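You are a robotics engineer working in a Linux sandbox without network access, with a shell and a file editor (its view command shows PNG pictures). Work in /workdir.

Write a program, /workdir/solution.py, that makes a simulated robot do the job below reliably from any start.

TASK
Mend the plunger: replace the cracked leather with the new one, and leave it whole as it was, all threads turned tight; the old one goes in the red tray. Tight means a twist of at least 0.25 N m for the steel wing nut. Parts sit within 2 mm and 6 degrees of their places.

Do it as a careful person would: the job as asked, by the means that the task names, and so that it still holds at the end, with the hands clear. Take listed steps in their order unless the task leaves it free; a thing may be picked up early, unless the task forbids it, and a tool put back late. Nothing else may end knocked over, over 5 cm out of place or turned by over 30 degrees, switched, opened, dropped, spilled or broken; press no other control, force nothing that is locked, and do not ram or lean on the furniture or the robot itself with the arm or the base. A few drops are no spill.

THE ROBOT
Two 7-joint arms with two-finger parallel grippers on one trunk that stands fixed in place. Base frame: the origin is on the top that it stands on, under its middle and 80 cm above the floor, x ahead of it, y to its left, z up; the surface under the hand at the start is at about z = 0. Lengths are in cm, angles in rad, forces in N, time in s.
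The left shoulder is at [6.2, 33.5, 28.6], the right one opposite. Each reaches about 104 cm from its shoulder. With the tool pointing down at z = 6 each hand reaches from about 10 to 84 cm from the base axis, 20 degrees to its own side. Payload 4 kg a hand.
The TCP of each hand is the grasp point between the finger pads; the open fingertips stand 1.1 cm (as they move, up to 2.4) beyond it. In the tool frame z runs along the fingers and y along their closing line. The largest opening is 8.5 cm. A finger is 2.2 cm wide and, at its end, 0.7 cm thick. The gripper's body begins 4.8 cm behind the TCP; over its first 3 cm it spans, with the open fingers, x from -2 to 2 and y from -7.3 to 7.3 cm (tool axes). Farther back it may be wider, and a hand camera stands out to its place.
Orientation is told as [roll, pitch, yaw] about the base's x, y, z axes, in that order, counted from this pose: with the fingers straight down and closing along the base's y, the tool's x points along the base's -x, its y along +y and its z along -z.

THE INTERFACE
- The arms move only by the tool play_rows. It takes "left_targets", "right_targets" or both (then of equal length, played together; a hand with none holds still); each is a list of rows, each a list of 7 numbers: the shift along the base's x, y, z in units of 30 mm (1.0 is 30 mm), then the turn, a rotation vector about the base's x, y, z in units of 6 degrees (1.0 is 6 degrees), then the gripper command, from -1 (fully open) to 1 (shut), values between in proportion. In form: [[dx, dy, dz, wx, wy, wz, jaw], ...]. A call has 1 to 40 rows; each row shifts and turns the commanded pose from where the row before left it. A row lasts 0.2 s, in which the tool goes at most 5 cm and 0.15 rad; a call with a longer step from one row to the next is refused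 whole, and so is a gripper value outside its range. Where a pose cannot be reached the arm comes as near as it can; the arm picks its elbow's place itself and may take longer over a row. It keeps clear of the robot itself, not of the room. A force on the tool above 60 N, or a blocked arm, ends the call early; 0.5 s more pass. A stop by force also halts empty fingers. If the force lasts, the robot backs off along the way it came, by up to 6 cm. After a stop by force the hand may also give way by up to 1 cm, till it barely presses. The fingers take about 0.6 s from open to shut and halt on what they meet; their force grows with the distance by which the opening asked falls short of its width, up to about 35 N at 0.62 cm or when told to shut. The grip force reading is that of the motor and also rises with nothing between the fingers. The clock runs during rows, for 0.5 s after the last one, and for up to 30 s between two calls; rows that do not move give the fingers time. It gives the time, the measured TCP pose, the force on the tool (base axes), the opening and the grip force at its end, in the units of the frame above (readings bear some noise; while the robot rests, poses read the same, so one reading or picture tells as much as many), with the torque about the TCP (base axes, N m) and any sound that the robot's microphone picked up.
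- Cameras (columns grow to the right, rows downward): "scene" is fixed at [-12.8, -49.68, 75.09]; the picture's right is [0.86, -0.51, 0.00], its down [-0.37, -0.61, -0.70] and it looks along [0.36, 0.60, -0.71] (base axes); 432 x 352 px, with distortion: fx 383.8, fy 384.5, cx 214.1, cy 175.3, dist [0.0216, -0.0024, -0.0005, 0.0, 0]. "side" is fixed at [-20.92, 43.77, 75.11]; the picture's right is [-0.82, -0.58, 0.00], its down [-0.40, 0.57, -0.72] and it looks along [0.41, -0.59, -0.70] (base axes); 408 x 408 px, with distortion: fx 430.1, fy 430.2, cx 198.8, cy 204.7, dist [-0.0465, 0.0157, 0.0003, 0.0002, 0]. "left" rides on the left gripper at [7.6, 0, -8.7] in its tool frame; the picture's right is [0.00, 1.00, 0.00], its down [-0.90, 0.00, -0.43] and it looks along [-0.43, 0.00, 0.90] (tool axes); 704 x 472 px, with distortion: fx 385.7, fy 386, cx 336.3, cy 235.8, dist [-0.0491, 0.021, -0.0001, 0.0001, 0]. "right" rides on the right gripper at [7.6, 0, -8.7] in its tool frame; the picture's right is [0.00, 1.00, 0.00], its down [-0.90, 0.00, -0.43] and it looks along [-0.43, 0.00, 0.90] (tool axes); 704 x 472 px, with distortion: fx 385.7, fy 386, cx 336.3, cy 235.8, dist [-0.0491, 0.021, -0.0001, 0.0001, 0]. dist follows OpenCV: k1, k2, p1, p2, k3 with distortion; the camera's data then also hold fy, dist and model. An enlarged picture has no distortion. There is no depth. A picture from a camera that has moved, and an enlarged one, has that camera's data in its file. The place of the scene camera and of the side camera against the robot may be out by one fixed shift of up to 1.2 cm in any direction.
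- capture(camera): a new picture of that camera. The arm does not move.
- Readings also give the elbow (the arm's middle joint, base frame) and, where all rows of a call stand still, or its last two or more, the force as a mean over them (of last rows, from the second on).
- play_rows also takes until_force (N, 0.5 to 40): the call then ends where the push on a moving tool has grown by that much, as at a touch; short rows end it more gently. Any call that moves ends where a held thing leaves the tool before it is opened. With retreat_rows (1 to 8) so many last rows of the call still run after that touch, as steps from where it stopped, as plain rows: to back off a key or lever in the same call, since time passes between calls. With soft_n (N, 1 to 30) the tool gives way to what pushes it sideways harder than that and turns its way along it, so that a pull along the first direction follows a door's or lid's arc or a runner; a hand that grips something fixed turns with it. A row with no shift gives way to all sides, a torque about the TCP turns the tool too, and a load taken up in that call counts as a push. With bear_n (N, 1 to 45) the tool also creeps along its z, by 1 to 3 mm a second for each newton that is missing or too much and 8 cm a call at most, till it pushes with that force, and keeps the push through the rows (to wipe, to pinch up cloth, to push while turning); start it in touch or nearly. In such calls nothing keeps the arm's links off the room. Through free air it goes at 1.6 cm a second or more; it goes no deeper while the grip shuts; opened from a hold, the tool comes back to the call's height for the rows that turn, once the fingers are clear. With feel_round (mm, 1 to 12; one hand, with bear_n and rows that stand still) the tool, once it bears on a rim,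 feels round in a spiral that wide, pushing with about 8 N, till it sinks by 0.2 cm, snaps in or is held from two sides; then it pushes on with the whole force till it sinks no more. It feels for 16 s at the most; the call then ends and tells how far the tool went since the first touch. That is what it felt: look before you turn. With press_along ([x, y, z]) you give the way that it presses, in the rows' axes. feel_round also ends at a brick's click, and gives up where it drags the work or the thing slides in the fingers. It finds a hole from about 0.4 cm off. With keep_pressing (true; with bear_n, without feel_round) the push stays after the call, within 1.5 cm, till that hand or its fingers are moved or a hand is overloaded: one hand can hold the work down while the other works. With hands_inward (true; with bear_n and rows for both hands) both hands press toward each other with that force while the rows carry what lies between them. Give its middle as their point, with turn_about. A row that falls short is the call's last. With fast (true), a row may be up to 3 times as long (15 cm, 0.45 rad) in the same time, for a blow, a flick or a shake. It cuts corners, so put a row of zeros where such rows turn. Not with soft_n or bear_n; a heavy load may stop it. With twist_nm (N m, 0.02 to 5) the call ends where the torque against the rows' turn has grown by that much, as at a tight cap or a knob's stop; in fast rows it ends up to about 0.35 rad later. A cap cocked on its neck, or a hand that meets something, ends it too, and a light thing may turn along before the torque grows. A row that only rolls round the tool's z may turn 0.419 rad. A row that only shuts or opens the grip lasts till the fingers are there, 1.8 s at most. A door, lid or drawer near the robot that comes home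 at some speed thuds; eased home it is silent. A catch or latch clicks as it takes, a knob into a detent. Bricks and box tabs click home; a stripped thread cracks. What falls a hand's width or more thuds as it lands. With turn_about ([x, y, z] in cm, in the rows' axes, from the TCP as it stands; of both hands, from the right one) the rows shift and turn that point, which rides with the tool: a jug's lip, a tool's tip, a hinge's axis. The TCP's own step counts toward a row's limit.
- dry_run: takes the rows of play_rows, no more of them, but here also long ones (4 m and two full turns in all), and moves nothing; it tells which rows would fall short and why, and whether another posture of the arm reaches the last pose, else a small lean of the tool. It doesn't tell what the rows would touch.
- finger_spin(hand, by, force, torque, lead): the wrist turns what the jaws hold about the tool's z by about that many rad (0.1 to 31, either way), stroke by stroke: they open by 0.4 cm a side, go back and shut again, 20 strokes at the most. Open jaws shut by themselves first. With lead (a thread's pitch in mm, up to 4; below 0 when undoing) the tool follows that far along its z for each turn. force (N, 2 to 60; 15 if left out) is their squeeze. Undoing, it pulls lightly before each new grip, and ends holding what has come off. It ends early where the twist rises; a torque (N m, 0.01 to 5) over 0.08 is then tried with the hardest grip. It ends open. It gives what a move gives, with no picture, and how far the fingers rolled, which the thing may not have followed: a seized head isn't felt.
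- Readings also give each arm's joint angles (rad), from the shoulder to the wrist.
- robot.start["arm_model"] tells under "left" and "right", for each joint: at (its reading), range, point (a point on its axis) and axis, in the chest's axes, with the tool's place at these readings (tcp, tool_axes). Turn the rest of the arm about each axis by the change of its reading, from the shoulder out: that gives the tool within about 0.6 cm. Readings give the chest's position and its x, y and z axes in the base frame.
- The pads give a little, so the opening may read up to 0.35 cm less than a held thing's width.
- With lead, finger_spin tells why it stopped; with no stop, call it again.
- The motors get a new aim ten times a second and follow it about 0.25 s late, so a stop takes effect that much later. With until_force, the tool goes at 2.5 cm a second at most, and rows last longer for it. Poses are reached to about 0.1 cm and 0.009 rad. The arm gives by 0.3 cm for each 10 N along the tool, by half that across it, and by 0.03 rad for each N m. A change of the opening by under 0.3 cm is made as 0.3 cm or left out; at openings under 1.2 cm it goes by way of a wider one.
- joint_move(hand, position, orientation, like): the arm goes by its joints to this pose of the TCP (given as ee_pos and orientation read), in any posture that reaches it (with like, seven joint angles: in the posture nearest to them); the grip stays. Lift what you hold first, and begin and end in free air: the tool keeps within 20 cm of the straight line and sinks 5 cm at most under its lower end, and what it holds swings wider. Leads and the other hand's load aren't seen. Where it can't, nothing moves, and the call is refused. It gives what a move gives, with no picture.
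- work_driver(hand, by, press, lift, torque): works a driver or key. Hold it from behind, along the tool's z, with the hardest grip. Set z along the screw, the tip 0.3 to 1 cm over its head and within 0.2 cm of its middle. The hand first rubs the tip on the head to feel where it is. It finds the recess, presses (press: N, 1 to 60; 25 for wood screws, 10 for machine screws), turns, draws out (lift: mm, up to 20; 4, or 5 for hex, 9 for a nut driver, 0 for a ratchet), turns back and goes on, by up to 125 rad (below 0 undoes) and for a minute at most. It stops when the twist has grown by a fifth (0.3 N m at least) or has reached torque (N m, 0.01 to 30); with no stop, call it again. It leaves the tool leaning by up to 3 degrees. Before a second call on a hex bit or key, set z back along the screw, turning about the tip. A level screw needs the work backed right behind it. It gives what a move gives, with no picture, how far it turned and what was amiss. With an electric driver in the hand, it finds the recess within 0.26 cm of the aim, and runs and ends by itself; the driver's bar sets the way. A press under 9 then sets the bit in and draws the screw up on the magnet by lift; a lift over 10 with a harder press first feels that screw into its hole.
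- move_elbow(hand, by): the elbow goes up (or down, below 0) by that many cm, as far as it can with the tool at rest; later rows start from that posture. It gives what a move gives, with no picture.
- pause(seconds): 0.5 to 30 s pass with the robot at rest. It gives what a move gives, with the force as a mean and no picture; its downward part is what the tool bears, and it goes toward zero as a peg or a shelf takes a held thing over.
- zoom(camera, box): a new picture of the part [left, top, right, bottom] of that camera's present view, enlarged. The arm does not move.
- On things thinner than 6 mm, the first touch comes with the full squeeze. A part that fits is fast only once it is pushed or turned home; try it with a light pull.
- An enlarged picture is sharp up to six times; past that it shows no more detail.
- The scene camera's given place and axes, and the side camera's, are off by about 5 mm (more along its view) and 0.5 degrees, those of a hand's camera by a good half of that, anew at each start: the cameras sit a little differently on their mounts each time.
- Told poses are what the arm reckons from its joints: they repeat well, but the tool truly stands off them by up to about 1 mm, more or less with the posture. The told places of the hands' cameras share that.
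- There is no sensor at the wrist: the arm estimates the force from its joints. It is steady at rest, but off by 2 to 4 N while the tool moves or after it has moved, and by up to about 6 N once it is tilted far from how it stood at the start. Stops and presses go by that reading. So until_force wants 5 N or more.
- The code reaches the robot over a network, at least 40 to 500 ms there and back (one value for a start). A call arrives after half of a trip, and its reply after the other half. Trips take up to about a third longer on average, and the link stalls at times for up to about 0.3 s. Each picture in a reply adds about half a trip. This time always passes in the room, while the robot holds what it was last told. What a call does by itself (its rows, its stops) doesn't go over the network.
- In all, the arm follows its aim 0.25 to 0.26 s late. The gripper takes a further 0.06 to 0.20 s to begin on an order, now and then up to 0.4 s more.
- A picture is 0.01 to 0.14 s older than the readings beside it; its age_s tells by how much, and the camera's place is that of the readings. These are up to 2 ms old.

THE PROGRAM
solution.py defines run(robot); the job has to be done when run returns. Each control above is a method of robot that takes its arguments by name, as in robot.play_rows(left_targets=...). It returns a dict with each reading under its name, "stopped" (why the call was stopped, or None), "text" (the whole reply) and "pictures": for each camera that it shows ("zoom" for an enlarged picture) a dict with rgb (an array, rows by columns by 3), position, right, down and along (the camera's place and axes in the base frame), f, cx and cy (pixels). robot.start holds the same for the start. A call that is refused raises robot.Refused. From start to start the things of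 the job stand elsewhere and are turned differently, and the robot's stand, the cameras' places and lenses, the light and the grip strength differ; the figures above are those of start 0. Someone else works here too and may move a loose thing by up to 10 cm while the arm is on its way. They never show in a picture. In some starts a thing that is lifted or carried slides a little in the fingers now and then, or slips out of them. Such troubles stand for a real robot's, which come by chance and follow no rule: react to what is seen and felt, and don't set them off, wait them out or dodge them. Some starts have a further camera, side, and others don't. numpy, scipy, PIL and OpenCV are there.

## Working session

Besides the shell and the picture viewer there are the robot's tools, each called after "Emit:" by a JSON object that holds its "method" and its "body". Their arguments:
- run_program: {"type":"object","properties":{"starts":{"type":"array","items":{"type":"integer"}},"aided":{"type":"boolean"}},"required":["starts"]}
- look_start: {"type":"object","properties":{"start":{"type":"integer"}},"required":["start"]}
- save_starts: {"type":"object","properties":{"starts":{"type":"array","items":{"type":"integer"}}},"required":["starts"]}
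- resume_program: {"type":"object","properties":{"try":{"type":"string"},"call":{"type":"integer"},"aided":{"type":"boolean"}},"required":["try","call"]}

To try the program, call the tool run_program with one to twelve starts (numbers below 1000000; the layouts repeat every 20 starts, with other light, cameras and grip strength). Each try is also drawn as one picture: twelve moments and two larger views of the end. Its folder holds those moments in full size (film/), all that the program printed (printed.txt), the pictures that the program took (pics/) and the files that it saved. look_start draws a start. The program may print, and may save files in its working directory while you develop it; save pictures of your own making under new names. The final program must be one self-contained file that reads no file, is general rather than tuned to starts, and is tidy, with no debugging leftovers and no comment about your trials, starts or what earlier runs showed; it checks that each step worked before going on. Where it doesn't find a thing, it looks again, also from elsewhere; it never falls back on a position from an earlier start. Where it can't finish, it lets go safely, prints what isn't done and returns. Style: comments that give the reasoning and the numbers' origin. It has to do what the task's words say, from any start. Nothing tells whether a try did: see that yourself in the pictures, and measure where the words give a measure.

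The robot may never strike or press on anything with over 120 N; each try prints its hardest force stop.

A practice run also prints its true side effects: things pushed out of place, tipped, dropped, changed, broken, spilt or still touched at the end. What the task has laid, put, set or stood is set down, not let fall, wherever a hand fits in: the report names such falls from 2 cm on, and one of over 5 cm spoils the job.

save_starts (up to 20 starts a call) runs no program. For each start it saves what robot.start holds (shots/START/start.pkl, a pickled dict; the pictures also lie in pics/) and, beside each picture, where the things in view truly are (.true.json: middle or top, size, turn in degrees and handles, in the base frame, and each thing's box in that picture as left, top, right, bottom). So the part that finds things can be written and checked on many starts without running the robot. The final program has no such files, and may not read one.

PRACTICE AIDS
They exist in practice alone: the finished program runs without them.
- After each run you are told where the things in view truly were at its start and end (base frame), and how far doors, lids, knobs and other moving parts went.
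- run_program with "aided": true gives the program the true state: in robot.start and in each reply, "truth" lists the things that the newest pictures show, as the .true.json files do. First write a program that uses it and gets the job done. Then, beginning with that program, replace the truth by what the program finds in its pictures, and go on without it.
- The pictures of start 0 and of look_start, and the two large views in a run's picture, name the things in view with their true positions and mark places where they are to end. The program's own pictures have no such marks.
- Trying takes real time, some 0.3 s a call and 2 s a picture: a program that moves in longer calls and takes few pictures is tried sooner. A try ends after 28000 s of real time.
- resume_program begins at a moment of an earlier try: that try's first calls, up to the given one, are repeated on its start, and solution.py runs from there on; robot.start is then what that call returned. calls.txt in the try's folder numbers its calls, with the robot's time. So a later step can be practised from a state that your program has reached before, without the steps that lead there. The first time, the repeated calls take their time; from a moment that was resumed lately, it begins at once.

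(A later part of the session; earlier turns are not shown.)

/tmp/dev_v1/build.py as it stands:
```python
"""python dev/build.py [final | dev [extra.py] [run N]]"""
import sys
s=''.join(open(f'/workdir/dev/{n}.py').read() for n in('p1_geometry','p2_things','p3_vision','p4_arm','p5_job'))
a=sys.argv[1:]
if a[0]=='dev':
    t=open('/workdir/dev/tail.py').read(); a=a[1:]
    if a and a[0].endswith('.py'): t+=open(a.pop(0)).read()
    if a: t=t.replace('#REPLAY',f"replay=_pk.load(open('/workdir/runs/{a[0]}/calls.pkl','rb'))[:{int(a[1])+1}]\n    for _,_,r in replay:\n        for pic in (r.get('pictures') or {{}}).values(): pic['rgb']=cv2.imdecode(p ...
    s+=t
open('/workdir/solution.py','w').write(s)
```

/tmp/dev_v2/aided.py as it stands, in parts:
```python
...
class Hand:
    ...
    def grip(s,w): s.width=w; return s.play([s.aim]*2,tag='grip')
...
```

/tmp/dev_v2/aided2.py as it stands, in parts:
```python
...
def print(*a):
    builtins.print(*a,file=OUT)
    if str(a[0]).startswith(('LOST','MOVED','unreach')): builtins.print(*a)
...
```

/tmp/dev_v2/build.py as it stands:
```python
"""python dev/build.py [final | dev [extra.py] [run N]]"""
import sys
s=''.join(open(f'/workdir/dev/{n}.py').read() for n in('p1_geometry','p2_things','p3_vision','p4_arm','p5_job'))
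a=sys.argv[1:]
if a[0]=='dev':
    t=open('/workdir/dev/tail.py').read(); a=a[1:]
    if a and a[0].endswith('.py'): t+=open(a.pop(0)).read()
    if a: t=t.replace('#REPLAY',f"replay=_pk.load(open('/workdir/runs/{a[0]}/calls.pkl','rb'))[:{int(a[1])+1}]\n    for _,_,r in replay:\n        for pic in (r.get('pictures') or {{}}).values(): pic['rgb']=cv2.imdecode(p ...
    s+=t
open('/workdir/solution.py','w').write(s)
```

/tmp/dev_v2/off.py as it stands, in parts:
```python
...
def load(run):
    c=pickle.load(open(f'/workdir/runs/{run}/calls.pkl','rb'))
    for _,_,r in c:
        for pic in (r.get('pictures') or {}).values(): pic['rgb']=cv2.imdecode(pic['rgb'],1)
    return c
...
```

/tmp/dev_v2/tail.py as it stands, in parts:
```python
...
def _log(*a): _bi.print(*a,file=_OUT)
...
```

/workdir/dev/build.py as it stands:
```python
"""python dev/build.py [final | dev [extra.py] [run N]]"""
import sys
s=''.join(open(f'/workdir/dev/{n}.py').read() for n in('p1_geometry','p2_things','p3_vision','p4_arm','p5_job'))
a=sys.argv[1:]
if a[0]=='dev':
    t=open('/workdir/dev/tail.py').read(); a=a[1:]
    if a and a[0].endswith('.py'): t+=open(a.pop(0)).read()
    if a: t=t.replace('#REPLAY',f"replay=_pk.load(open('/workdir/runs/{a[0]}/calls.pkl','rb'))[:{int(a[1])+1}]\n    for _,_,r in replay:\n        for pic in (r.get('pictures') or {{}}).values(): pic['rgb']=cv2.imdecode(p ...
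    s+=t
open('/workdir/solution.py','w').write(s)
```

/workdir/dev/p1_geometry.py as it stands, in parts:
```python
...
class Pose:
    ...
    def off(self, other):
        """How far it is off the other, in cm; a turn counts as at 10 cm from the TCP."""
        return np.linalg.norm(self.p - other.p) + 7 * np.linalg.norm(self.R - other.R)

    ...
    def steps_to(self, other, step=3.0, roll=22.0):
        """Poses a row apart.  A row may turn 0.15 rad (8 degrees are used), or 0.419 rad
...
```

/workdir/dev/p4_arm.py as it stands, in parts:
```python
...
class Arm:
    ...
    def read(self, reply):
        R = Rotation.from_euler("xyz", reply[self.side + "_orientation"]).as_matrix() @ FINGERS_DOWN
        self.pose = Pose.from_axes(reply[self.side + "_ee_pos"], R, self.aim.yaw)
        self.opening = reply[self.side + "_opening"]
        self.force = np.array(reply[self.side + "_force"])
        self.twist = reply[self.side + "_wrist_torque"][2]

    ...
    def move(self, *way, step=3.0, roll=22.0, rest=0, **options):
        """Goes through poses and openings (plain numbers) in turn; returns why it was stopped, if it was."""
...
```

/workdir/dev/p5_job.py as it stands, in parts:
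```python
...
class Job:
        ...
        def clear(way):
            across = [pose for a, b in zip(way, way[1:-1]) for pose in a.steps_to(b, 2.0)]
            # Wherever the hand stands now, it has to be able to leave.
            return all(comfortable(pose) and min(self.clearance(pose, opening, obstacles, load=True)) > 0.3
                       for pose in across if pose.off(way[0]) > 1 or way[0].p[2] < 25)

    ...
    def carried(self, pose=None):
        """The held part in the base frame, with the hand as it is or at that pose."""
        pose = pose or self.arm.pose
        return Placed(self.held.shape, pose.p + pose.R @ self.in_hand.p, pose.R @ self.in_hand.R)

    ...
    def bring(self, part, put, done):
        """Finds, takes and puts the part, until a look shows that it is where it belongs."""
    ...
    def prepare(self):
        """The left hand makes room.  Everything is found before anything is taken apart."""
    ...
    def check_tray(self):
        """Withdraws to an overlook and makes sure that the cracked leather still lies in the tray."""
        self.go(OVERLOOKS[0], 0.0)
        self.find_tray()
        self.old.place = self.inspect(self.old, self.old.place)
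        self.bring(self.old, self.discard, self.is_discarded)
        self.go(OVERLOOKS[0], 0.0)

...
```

View /workdir/runs/025_start28/film.png

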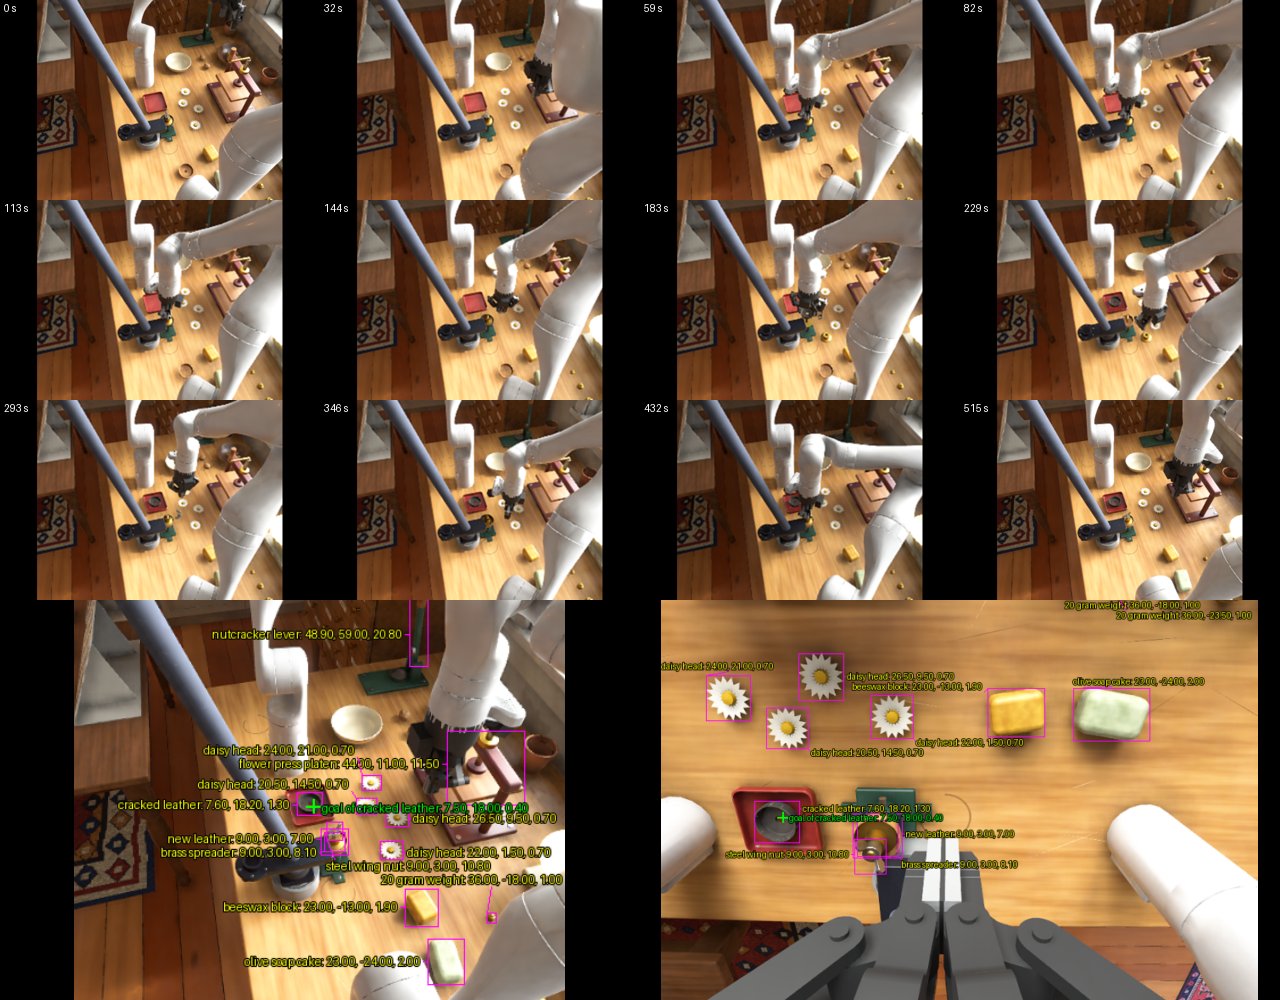

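```bash
cd /workdir && for r in 025_start28 025_start33 025_start44; do echo "== $r"; grep -E "screw_down" runs/$r/steps.txt | grep -v unscrew | sed -E 's/screw_down<fasten//; s/p\[[^]]*, ([0-9.]+)\]/z\1/; s/ +/ /g; s/stopped in row/STOP/' | cut -c1-125 | tail -17; done; sed -n '/^14[0-9] /,/^16[0-9] /p' runs/025_start33/steps.txt | cut -c1-150 | head -30
```

```text
== 025_start28
226 t452.9 n11 z12.66 o[ -0. 0. -40.] F[-0.5, -1.6, 0.7] Tz0.11 w2.0 g38.2 
227 t457.6 n21 z12.58 o[ 0. 0. 140.] F[1.4, -3.2, 0.5] Tz0.12 w2.0 g37.6 {'twist_nm': 0.3} 
228 t462.6 n11 z12.55 o[ 0. 0. -40.] F[-1.3, -0.5, 0.6] Tz0.12 w2.0 g38.3 
229 t467.5 n21 z12.47 o[ 0. 0. 140.] F[1.7, -2.8, 1.0] Tz0.05 w2.0 g38.2 {'twist_nm': 0.3} 
230 t472.4 n11 z12.48 o[ -0. 0. -40.] F[-2.2, -2.1, 0.7] Tz-0.03 w2.0 g37.8 
231 t480.0 n21 z12.4 o[ 0. 0. 140.] F[1.8, -2.6, 1.8] Tz0.14 w2.0 g37.6 {'twist_nm': 0.3} 
232 t485.0 n11 z12.44 o[ -0. 0. -40.] F[-1.5, -2.5, 0.2] Tz0.13 w2.0 g37.7 
233 t489.9 n21 z12.34 o[ 0. 0. 140.] F[1.7, -3.6, 0.8] Tz0.12 w2.0 g38.1 {'twist_nm': 0.3} 
234 t495.5 n11 z12.36 o[ -0. 0. -40.] F[-1.0, -2.7, 0.6] Tz0.02 w2.0 g37.7 
235 t500.0 n21 z12.3 o[ 0. 0. -162.] F[-0.4, -0.8, -0.2] Tz-0.19 w1.88 g37.9 {'twist_nm': 0.3} STOP 16 (right hand): the torq
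236 t501.0 n2 z12.3 o[ 0. 0. -164.] F[-0.4, -1.1, -0.5] Tz0.33 w1.83 g37.5 
237 t502.0 n2 z12.29 o[ 0. 0. -167.] F[0.0, -0.7, -1.2] Tz0.39 w1.88 g37.4 
238 t503.0 n2 z12.29 o[ -0. 0. -170.] F[0.3, -1.0, -0.5] Tz0.39 w1.92 g37.4 
239 t504.0 n2 z12.29 o[ -0. 0. -173.] F[-0.2, -0.9, 0.4] Tz0.38 w1.92 g37.9 
240 t505.0 n2 z12.29 o[ -0. 0. -175.] F[0.8, -0.9, 1.3] Tz0.48 w1.96 g37.5 
241 t506.0 n2 z12.29 o[ -0. 0. -178.] F[0.8, -0.5, 2.8] Tz0.8 w1.96 g37.7 
242 t508.0 n4 z16.25 o[ -0. 0. -179.] F[0.8, -1.2, -0.9] Tz0.04 w5.68 g0.1 
== 025_start33
193 t393.1 n21 z12.79 o[ -0. -0. -180.] F[-0.5, 2.5, 0.4] Tz-0.05 w2.0 g24.8 {'twist_nm': 0.3} 
194 t398.3 n11 z12.8 o[ 0. -0. 0.] F[-1.5, 1.5, 0.6] Tz-0.09 w2.0 g24.7 
195 t405.2 n21 z12.71 o[ 0. 0. -180.] F[-1.3, -0.2, -0.8] Tz0.04 w2.0 g24.6 {'twist_nm': 0.3} 
196 t410.5 n11 z12.71 o[-0. 0. 1.] F[-0.5, 1.1, -3.6] Tz0.01 w2.0 g25.4 
197 t415.8 n21 z12.63 o[ -0. 0. -180.] F[2.9, -0.8, 1.0] Tz0.07 w2.0 g24.7 {'twist_nm': 0.3} 
198 t421.1 n11 z12.62 o[0. 0. 1.] F[0.7, 0.3, 0.6] Tz0.02 w2.0 g24.2 
199 t426.0 n21 z12.53 o[ -0. 0. -180.] F[3.4, 0.8, 0.2] Tz0.09 w2.0 g25.0 {'twist_nm': 0.3} 
200 t431.2 n11 z12.55 o[0. 0. 1.] F[-0.5, -1.4, 0.0] Tz-0.02 w2.0 g24.9 
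201 t436.6 n21 z12.48 o[ -0. -0. -180.] F[-1.1, 1.0, -0.7] Tz0.01 w2.0 g24.7 {'twist_nm': 0.3} 
202 t441.7 n11 z12.47 o[0. 0. 0.] F[-2.5, -1.0, 0.2] Tz0.02 w2.0 g24.8 
203 t447.4 n21 z12.39 o[ -0. 0. -180.] F[3.2, 0.3, 1.0] Tz0.02 w2.0 g25.0 {'twist_nm': 0.3} 
204 t452.5 n11 z12.43 o[0. 0. 0.] F[0.9, 2.4, -1.5] Tz0.01 w2.0 g24.9 
205 t456.6 n21 z12.36 o[ -0. -0. -112.] F[-0.6, 0.2, 0.5] Tz-0.17 w1.97 g24.7 {'twist_nm': 0.3} STOP 14 (right hand): the tor
206 t457.7 n2 z12.36 o[ -0. -0. -114.] F[0.2, -0.8, 1.8] Tz0.34 w1.97 g24.2 
207 t458.8 n2 z12.36 o[ 0. 0. -116.] F[-1.3, 1.1, 1.2] Tz0.57 w2.0 g24.9 
208 t459.9 n2 z12.36 o[ 0. 0. -120.] F[0.3, 0.5, 2.8] Tz0.62 w2.05 g24.5 
209 t461.8 n4 z16.23 o[ 0. 0. -121.] F[-0.5, -1.0, -1.8] Tz-0.1 w5.64 g0.0 
== 025_start44
181 t361.2 n11 z12.87 o[ 0. 0. -30.] F[-2.9, -0.8, -2.1] Tz-0.08 w2.0 g44.0 
182 t369.2 n21 z12.79 o[ 0. -0. 151.] F[-2.1, 0.0, -0.2] Tz0.0 w2.0 g43.8 {'twist_nm': 0.3} 
183 t374.5 n11 z12.79 o[ 0. 0. -29.] F[-2.8, -1.2, -1.4] Tz0.18 w2.0 g43.9 
184 t379.4 n21 z12.69 o[ -0. 0. 150.] F[-0.2, -0.8, -1.4] Tz0.1 w2.0 g43.6 {'twist_nm': 0.3} 
185 t384.5 n11 z12.67 o[ -0. 0. -29.] F[-3.7, -1.7, -1.0] Tz0.06 w2.0 g43.2 
186 t390.2 n21 z12.6 o[ -0. -0. 151.] F[-0.3, -2.6, -2.1] Tz0.17 w2.0 g44.0 {'twist_nm': 0.3} 
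187 t395.3 n11 z12.63 o[ -0. 0. -29.] F[-4.3, -1.3, -2.3] Tz0.0 w2.0 g44.0 
188 t402.1 n21 z12.55 o[ 0. 0. 150.] F[-2.0, -0.6, -1.5] Tz0.21 w2.0 g44.2 {'twist_nm': 0.3} 
189 t407.2 n11 z12.55 o[ -0. 0. -30.] F[-2.0, -2.3, -1.4] Tz0.08 w2.0 g43.7 
190 t412.1 n21 z12.47 o[ 0. 0. 151.] F[-0.8, 0.3, -0.4] Tz0.07 w2.0 g43.7 {'twist_nm': 0.3} 
191 t417.2 n11 z12.49 o[ -0. 0. -30.] F[-2.1, -1.4, -1.0] Tz0.14 w2.0 g44.1 
192 t421.0 n21 z12.43 o[ 0. -0. -136.] F[-2.5, -0.2, -1.2] Tz0.24 w1.89 g44.0 {'twist_nm': 0.3} STOP 14 (right hand): the tor
193 t422.1 n2 z12.43 o[ 0. 0. -139.] F[-1.7, -0.6, -1.2] Tz0.51 w1.92 g43.7 
194 t423.1 n2 z12.43 o[ 0. 0. -142.] F[-2.4, -0.3, -0.5] Tz0.6 w1.92 g43.7 
195 t424.2 n2 z12.42 o[ 0. 0. -144.] F[-3.9, -0.3, -0.3] Tz0.48 w1.95 g43.5 
196 t425.3 n2 z12.42 o[ 0. 0. -147.] F[-3.6, -0.2, -1.5] Tz1.04 w1.95 g43.3 
197 t427.1 n4 z16.19 o[ 0. 0. -148.] F[-1.5, 0.3, -1.0] Tz0.16 w5.57 g0.1 
140    in hand spreader mid[13.98 -6.95 12.08] tilt 0.3 yaw 30 score 0.82 tool [-0.07 -0.02  2.47] skew 0.2 
141 t276.4 mount n15 p[14.04, -6.95, 10.49] o[ -0.   0. -90.] F[1.5, -0.2, -1.3] Tz0.17 w2.51 g25.0 {'until_force': 6} stopped in row 15 (right hand):
142    in hand spreader mid[14.03 -6.95  8.07] tilt 0.1 yaw 30 score 0.84 tool [-0.02 -0.    2.42] skew 0.5 
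143 t279.5 release<mount n7 p[14.0, -6.94, 17.94] o[  0.   0. -90.] F[0.7, 1.0, -1.6] Tz-0.04 w4.48 g0.1   
144    inspect_rod spreader mid[14.   -6.93  8.17] tilt 0.1 yaw 0 score 0.80 best 0.80 
   chose of 51 yaw -113 lean [0. 0.] [2.0, np.float64(0.4993945610055799)]
146 t283.1 take<fasten n9 p[22.19, -2.71, 10.67] o[   0.    0. -113.] F[-0.2, -1.1, 0.6] Tz0.1 w5.56 g0.0   
147    inspect wing nut mid[22.24 -2.66  1.17] tilt 0.5 yaw -128 score 0.72 best 0.72 
148 t284.8 take<fasten n2 p[22.18, -2.66, 7.2] o[  -0.    0. -113.] F[-0.6, -0.9, -0.3] Tz0.12 w5.56 g0.0   
149 t287.3 take<fasten n9 p[22.17, -2.7, 2.68] o[   0.    0. -113.] F[0.9, -1.7, 0.8] Tz0.09 w5.56 g0.1 {'until_force': 8}  
150    inspect wing nut None best 0.05 
## Trouble: the wing nut was moved while the hand came down
151 t290.5 recover<fasten n10 p[22.2, -2.68, 17.02] o[   0.    0. -113.] F[-0.8, 0.0, -1.4] Tz-0.21 w5.56 g0.0   
153    inspect wing nut mid[22.85 -8.45  1.17] tilt 0.2 yaw 47 score 0.68 best 0.70 
   chose of 46 yaw -148 lean [0. 0.] [2.0, np.float64(0.4975322066478718)]
155 t295.2 take<fasten n11 p[22.81, -8.5, 10.72] o[  -0.   -0. -148.] F[-0.7, -0.1, 0.8] Tz0.0 w5.56 g0.1   
156    inspect wing nut mid[22.82 -8.4   1.17] tilt 0.4 yaw 47 score 0.71 best 0.72 
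157 t296.8 take<fasten n2 p[22.78, -8.41, 7.14] o[  -0.   -0. -148.] F[-0.6, -0.9, 0.7] Tz0.19 w5.56 g0.1   
158 t299.3 take<fasten n9 p[22.78, -8.44, 2.7] o[  -0.   -0. -148.] F[-0.7, 1.0, 1.2] Tz0.17 w5.56 g0.1 {'until_force': 8}  
159    inspect wing nut mid[22.84 -8.43  1.17] tilt 0.5 yaw 48 score 0.71 best 0.72 
160 t301.3 take<fasten n1 p[22.8, -8.41, 2.72] o[  -0.    0. -148.] F[0.1, 1.1, 1.0] Tz0.13 w1.92 g24.5   
```

```bash
cd /workdir && cat > dev/x_inject.py <<'E'
_follow=Job.follow; _RNG=[None]; _LEFT={}
def _inject(self,way,opening=None):
    if way and self.held and _LEFT.get(self.held.name,0)>0:
        _LEFT[self.held.name]-=1
        path=[p for a,b in zip([self.arm.aim]+way,way) for p in a.steps_to(b)]
        k=int(_RNG[0].integers(1,len(path)+1)); self.bound_for=way[-1]
        self.move(*path[:k]); _log('=== drop',self.held.name,self.carried().middle)
        self.arm.move(self.grip.opening+.6,*path[k:k+3],self.grip.squeeze); self.move(*path[k+3:],rest=1)
    return _follow(self,way,opening)
Job.follow=_inject
def _stress(robot,plan):
    _RNG[0]=np.random.default_rng(int(abs(robot.start['right_ee_pos'][0])*100))
    job=Job(robot); job.prepare()
    for (part,put,done),n in zip([(job.nut,job.park,job.is_parked),(job.spreader,job.park,job.is_parked),(job.old,job.discard,job.is_discarded),
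          (job.new,job.mount,job.is_mounted),(job.spreader,job.mount,job.is_mounted),(job.nut,job.mount,job.is_mounted)],plan):
        _LEFT.clear(); _LEFT[part.name]=n; t=len(_CALLS); job.bring(part,put,done); print('=== done',part.name,len(_CALLS)-t)
    job.check_tray()
E
(cat dev/x_inject.py; echo "def _run(robot): _stress(robot,[0,1,2,2,1,1])") > dev/x.py; python dev/build.py dev dev/x.py
```

```text
(no output)
```

Emit:
{"method": "run_program", "body": {"starts": [41,42], "aided": true}}

```text
start 41: the program ran to its end; ended at 451 s after 285 calls; force stops 0; side effects: none; picture: runs/026_start41/film.png
truly, at the start (base frame, cm): new leather middle [2.5, -20.1, 0.9], turned 116.0 degrees; brass spreader middle [14.0, -2.0, 8.1], turned -90.0 degrees; steel wing nut middle [14.0, -2.0, 10.8], turned -90.0 degrees; cracked leather middle [14.0, -2.0, 7.1], turned -90.0 degrees; scrap tray top [12.5, 13.0, 0.4], turned -90.0 degrees; flower press crank middle [43.0, 6.0, 28.4], turned to 0.0 degrees (shut 0.0, open 1800.0); flower press platen middle [49.0, 6.0, 11.5], slid to 0.0 (shut 0.0, open 8.6); olive soap cake middle [28.0, -29.0, 2.0], turned -98.0 degrees; 20 gram weight middle [41.0, -28.5, 1.0], turned -90.0 degrees; 50 gram weight middle [41.0, -34.0, 1.4], turned -90.0 degrees; 20 gram weight middle [41.0, -23.0, 1.0], turned -90.0 degrees; beeswax block middle [28.0, -18.0, 1.9], turned -80.0 degrees; 100 gram weight middle [41.0, -39.5, 1.8], turned -90.0 degrees; 200 gram weight middle [41.0, -45.0, 2.2], turned -90.0 degrees; daisy head middle [31.5, 4.5, 0.7], turned -10.0 degrees; daisy head middle [29.0, 16.0, 0.7], turned -90.0 degrees
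truly, at the end (base frame, cm): new leather middle [14.1, -2.0, 7.1], turned -175.0 degrees; brass spreader middle [14.0, -1.9, 8.1], turned -89.0 degrees; steel wing nut middle [14.0, -2.0, 11.7], turned 0.0 degrees; cracked leather middle [12.5, 13.1, 1.3], turned -45.0 degrees; scrap tray top [12.5, 13.0, 0.4], turned -90.0 degrees; flower press crank middle [43.0, 6.0, 28.4], turned to 0.0 degrees (shut 0.0, open 1800.0); nutcracker lever middle [53.8, 54.0, 20.8], turned to 0.0 degrees (shut 0.0, open 93.0); daisy head middle [27.0, -3.5, 0.7], turned 30.0 degrees; beeswax block middle [28.0, -18.0, 1.9], turned -80.0 degrees; daisy head middle [31.5, 4.5, 0.7], turned -10.0 degrees; daisy head middle [25.5, 9.5, 0.7], turned -50.0 degrees; flower press platen middle [49.0, 6.0, 11.5], slid to 0.0 (shut 0.0, open 8.6); red tray middle [12.5, 13.0, 0.9], turned -90.0 degrees; daisy head middle [29.0, 16.0, 0.7], turned -90.0 degrees; olive soap cake middle [28.0, -29.0, 2.0], turned -98.0 degrees; 20 gram weight middle [41.0, -23.0, 1.0], turned -90.0 degrees
truly, parts that move: flower press crank turns from 0 (shut) to 1800 (open) degrees: 0 at the start, 0 to 0 on the way, 0 at the end; flower press platen slides from 0 (shut) to 86 (open) mm: 0 at the start, 0 to 0 on the way, 0 at the end; nutcracker lever turns from 0 (shut) to 93 (open) degrees: 0 at the start, 0 to 0 on the way, 0 at the end
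=== done wing nut 30
Trouble: the spreader slipped out of the fingers
=== done spreader 17
Trouble: the cracked leather slipped out of the fingers
Trouble: the cracked leather slipped out of the fingers
=== done cracked leather 50
Trouble: the new leather slipped out of the fingers
Trouble: the new leather slipped out of the fingers
=== done new leather 77
Trouble: the spreader slipped out of the fingers
=== done spreader 39
Trouble: the wing nut slipped out of the fingers
=== done wing nut 39

start 42: the program ran to its end; ended at 20 s after 13 calls; force stops 0; side effects: none; picture: runs/026_start42/film.png
truly, at the start (base frame, cm): new leather middle [10.3, -22.0, 0.9], turned -166.0 degrees; brass spreader middle [9.0, 3.0, 8.1], turned -90.0 degrees; steel wing nut middle [9.0, 3.0, 10.8], turned -90.0 degrees; cracked leather middle [9.0, 3.0, 7.1], turned -90.0 degrees; scrap tray top [7.5, 18.0, 0.4], turned -90.0 degrees; flower press crank middle [38.1, 11.0, 28.4], turned to 0.0 degrees (shut 0.0, open 1800.0); flower press platen middle [44.0, 11.0, 11.5], slid to 0.0 (shut 0.0, open 8.6); nutcracker lever middle [48.9, 59.0, 20.8], turned to 0.0 degrees (shut 0.0, open 93.0); walnut middle [41.0, 35.0, 1.4], turned 110.0 degrees; walnut middle [41.0, 42.0, 1.4], turned 70.0 degrees; 20 gram weight middle [36.0, -18.0, 1.0], turned -90.0 degrees; 20 gram weight middle [36.0, -23.5, 1.0], turned -90.0 degrees; 50 gram weight middle [36.0, -29.0, 1.4], turned -90.0 degrees; kernel dish middle [26.0, 40.0, 2.1], turned -90.0 degrees; beeswax block middle [23.0, -13.0, 1.9], turned -80.0 degrees; 100 gram weight middle [36.0, -34.5, 1.8], turned -90.0 degrees
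truly, at the end (base frame, cm): new leather middle [10.3, -22.0, 0.9], turned -166.0 degrees; brass spreader middle [9.0, 3.0, 8.1], turned -90.0 degrees; steel wing nut middle [9.0, 3.0, 10.8], turned -90.0 degrees; cracked leather middle [9.0, 3.0, 7.1], turned -90.0 degrees; scrap tray top [7.5, 18.0, 0.4], turned -90.0 degrees; daisy head middle [22.0, 1.5, 0.7], turned 30.0 degrees; red tray middle [7.5, 18.0, 0.9], turned -90.0 degrees; daisy head middle [20.5, 14.5, 0.7], turned -50.0 degrees; daisy head middle [26.5, 9.5, 0.7], turned -10.0 degrees; beeswax block middle [23.0, -13.0, 1.9], turned -80.0 degrees; daisy head middle [24.0, 21.0, 0.7], turned -90.0 degrees; nutcracker lever middle [48.9, 59.0, 20.8], turned to 0.0 degrees (shut 0.0, open 93.0); flower press crank middle [38.1, 11.0, 28.4], turned to 0.0 degrees (shut 0.0, open 1800.0); olive soap cake middle [23.0, -24.0, 2.0], turned -98.0 degrees; flower press platen middle [44.0, 11.0, 11.5], slid to 0.0 (shut 0.0, open 8.6); 20 gram weight middle [36.0, -18.0, 1.0], turned -90.0 degrees
truly, parts that move: flower press crank turns from 0 (shut) to 1800 (open) degrees: 0 at the start, 0 to 0 on the way, 0 at the end; flower press platen slides from 0 (shut) to 86 (open) mm: 0 at the start, 0 to 0 on the way, 0 at the end; nutcracker lever turns from 0 (shut) to 93 (open) degrees: 0 at the start, 0 to 0 on the way, 0 at the end
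Traceback (most recent call last):
  File "solution.py", line 1549, in run
    try: _run(p)
         ~~~~^^^
  File "solution.py", line 1574, in _run
    def _run(robot): _stress(robot,[0,1,2,2,1,1])
                     ~~~~~~~^^^^^^^^^^^^^^^^^^^^^
  File "solution.py", line 1569, in _stress
    job=Job(robot); job.prepare()
                    ~~~~~~~~~~~^^
  File "solution.py", line 1448, in prepare
    self.find_plunger()
    ~~~~~~~~~~~~~~~~~^^
  File "solution.py", line 1531, in new
    r=old(self,*a,**k); post(self,r,*a); return r
  File "solution.py", line 1003, in find_plunger
    self.go(Pose(self.axis + UP * z, yaw), 7.0)
    ~~~~~~~^^^^^^^^^^^^^^^^^^^^^^^^^^^^^^^^^^^^
  File "solution.py", line 828, in go
    self.follow(self.route(goal, opening), opening)
    ~~~~~~~~~~~^^^^^^^^^^^^^^^^^^^^^^^^^^^^^^^^^^^^
  File "solution.py", line 1565, in _inject
    return _follow(self,way,opening)
  File "solution.py", line 820, in follow
    raise Trouble("the hand finds no clear way there")
<run_path>.Trouble: the hand finds no clear way there
```

```bash
cd /workdir; cut -c1-330 runs/026_start42/steps.txt | head -14; python - <<'E'
exec(open('/workdir/dev/off.py').read().split("if __name__")[0])
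c=load('026_start42')
print(c[0][2]['right_joint angles'],c[0][2]['right_ee_pos'])
for i,(n,k,r) in enumerate(c):
    if 'right_joint angles' in r: print(i,n,r['right_joint angles'],r['right_elbow'])
    if n=='dry_run': print(i,r['text'][:900])
E
grep -E "drop|##|chose|fallen.*mid" runs/026_start41/steps.txt | cut -c1-150 | sed 's/np.float64//' | head -60
```

```text
  2 t10.3 prepare n31 p[21.91, -4.96, 32.0] o[  0.   0. 180.] F[1.2, -0.1, 0.7] Tz-0.01 w0.0 g26.8   
  5 t12.6 overlooks<find_plunger n5 p[21.95, -4.98, 32.05] o[  0.   0. 180.] F[-0.3, 0.5, 0.9] Tz-0.04 w0.0 g26.6   
  9 t17.2 go<find_plunger n12 p[8.23, 3.01, 21.94] o[  0.   0. 170.] F[-0.4, 1.8, 0.1] Tz-0.04 w6.99 g0.0   
 12 t19.8 go<find_plunger n7 p[8.21, 3.02, 15.51] o[  0.   0. 140.] F[0.3, 1.3, 1.3] Tz0.06 w6.99 g0.1   
## Traceback (most recent call last):
  File "solution.py", line 1549, in run
    try: _run(p)
         ~~~~^^^
  File "solution.py", line 1574, in _run
    def _run(robot): _stress(robot,[0,1,2,2,1,1])
                     ~~~~~~~^^^^^^^^^^^^^^^^^^^^^
  File "solution.py", line 1569, in _stress
    job=Job(robot); job.prepare()
                    ~~~~~~~~~~~^^
[-0.028, 0.335, -0.7, 1.412, 0.215, 1.471, 2.477] [43.71, -14.26, 34.54]
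0 start [-0.028, 0.335, -0.7, 1.412, 0.215, 1.471, 2.477] [19.4, -34.1, 68.52]
1 play_rows [-0.03, 0.335, -0.7, 1.412, 0.215, 1.471, 2.477] [19.4, -34.1, 68.52]
2 play_rows [0.431, 0.075, -0.663, 1.759, 0.051, 1.325, -1.107] [8.78, -32.47, 70.59]
4 every row is in reach
5 play_rows [0.429, 0.072, -0.663, 1.759, 0.047, 1.325, -1.103] [8.69, -32.49, 70.6]
8 every row is in reach
9 play_rows [0.89, 0.325, -0.789, 1.883, 0.265, 1.044, -1.963] [14.7, -23.41, 68.6]
11 every row is in reach
12 play_rows [1.222, 0.358, -0.365, 2.004, 0.171, 0.81, -2.377] [11.51, -19.51, 68.12]
   chose of 203 yaw -105 lean [ 1. -1.] [array([22.25,  2.25,  0.  ]), (-105.0), np.float64(0.0)]
## === done wing nut 30
   chose of 306 yaw -75 lean [0. 0.] [2.6, (0.8000000000000003)]
   chose of 184 yaw -90 lean [0. 0.] [array([21.25, -8.5 ,  0.  ]), (-90.0), np.float64(0.0)]
=== drop spreader [21.24 -8.56 12.55]
## Trouble: the spreader slipped out of the fingers
74    fallen? spreader [21.5 -8.   1.5] mid[21.43 -8.01  1.51] tilt 0.2 yaw -0 score 0.80 best 0.83 TRUE [21.4, -8.0, 1.5] yaw -102.0 tilt 0
## === done spreader 17
   chose of 307 yaw -75 lean [0. 0.] [5.7, (0.7000000000000006)]
   chose of 44 yaw -45 lean [-0. -0.] [array([12.35, 13.14,  0.4 ]), (-45.0), np.float64(0.0)]
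=== drop cracked leather [12.32 13.17 12.29]
## Trouble: the cracked leather slipped out of the fingers
90    fallen? cracked leather [12.25 13.25  1.85] mid[12.35 13.2   1.21] tilt 0.2 yaw -0 score 0.72 best 0.72 TRUE [12.3, 13.2, 1.3] yaw -53.0 tilt 0
   chose of 354 yaw -135 lean [0. 0.] [5.7, (0.6917234509917662)]
   chose of 44 yaw -135 lean [0. 0.] [array([12.35, 13.14,  0.4 ]), (-135.0), np.float64(0.0)]
=== drop cracked leather [12.28 13.19 12.35]
## Trouble: the cracked leather slipped out of the fingers
106    fallen? cracked leather [12.25 13.    0.85] mid[12.28 13.17  1.24] tilt 0.1 yaw -0 score 0.71 best 0.71 TRUE [12.3, 13.2, 1.3] yaw -60.0 tilt 0
   chose of 357 yaw -60 lean [0. 0.] [5.7, (0.6995292886219944)]
   chose of 44 yaw -45 lean [-0.  0.] [array([12.35, 13.14,  0.4 ]), (-45.0), np.float64(0.0)]
## === done cracked leather 50
   chose of 70 yaw -105 lean [-24.   6.] [5.7, (0.6550291490761784)]
   chose of 15 yaw -105 lean [-24.   7.] [np.int64(-105)]
=== drop new leather [12.86 -6.36 14.06]
## Trouble: the new leather slipped out of the fingers
141    fallen? new leather [ 5.25 -7.25  0.85] mid[ 5.91 -6.66  0.85] tilt 0.0 yaw 0 score 0.75 best 0.75 TRUE [5.9, -6.7, 0.9] yaw -148.0 tilt 0
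   chose of 23 yaw -225 lean [0. 0.] [5.7, (0.6997913425791757)]
   chose of 21 yaw -195 lean [0. 0.] [np.int64(-195)]
=== drop new leather [11.71 -2.27 17.01]
## Trouble: the new leather slipped out of the fingers
177    fallen? new leather [ 6.5  -4.75  0.85] mid[ 6.52 -4.86  0.86] tilt 0.2 yaw 0 score 0.79 best 0.79 TRUE [6.5, -4.9, 0.9] yaw -175.0 tilt 0
   chose of 11 yaw -195 lean [ 3. 10.] [5.7, (0.6938207871628257)]
   chose of 22 yaw -195 lean [ 3. 10.] [np.int64(-195)]
## === done new leather 77
   chose of 207 yaw -105 lean [0. 0.] [2.6, (0.7971468569765552)]
   chose of 21 yaw -90 lean [0. 0.] [np.int64(-90)]
=== drop spreader [17.73 -7.29 14.71]
## Trouble: the spreader slipped out of the fingers
218    fallen? spreader [ 18.75 -15.5    1.5 ] mid[ 18.89 -15.64   1.51] tilt 0.3 yaw -0 score 0.68 best 0.71 TRUE [18.9, -15.7, 1.5] yaw -86.0 tilt 0
   chose of 86 yaw -105 lean [-10.   3.] [2.6, (0.7947124282313813)]
   chose of 22 yaw -105 lean [-10.   3.] [np.int64(-105)]
## === done spreader 39
   chose of 51 yaw -112 lean [0. 0.] [2.0, (0.4993614638384325)]
   chose of 21 yaw -90 lean [ 1. -0.] [np.int64(-90)]
=== drop wing nut [13.99 -6.58 14.39]
## Trouble: the wing nut slipped out of the fingers
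257    fallen? wing nut [ 8.5  -4.5   1.17] mid[ 8.49 -4.32  1.25] tilt 0.6 yaw 74 score 0.71 best 0.72 TRUE [8.5, -4.4, 1.2] yaw -106.0 tilt 0
   chose of 2 yaw -196 lean [0. 0.] [4.6, (0.974473922372165)]
   chose of 21 yaw -90 lean [1. 0.] [np.int64(-90)]
## === done wing nut 39
```

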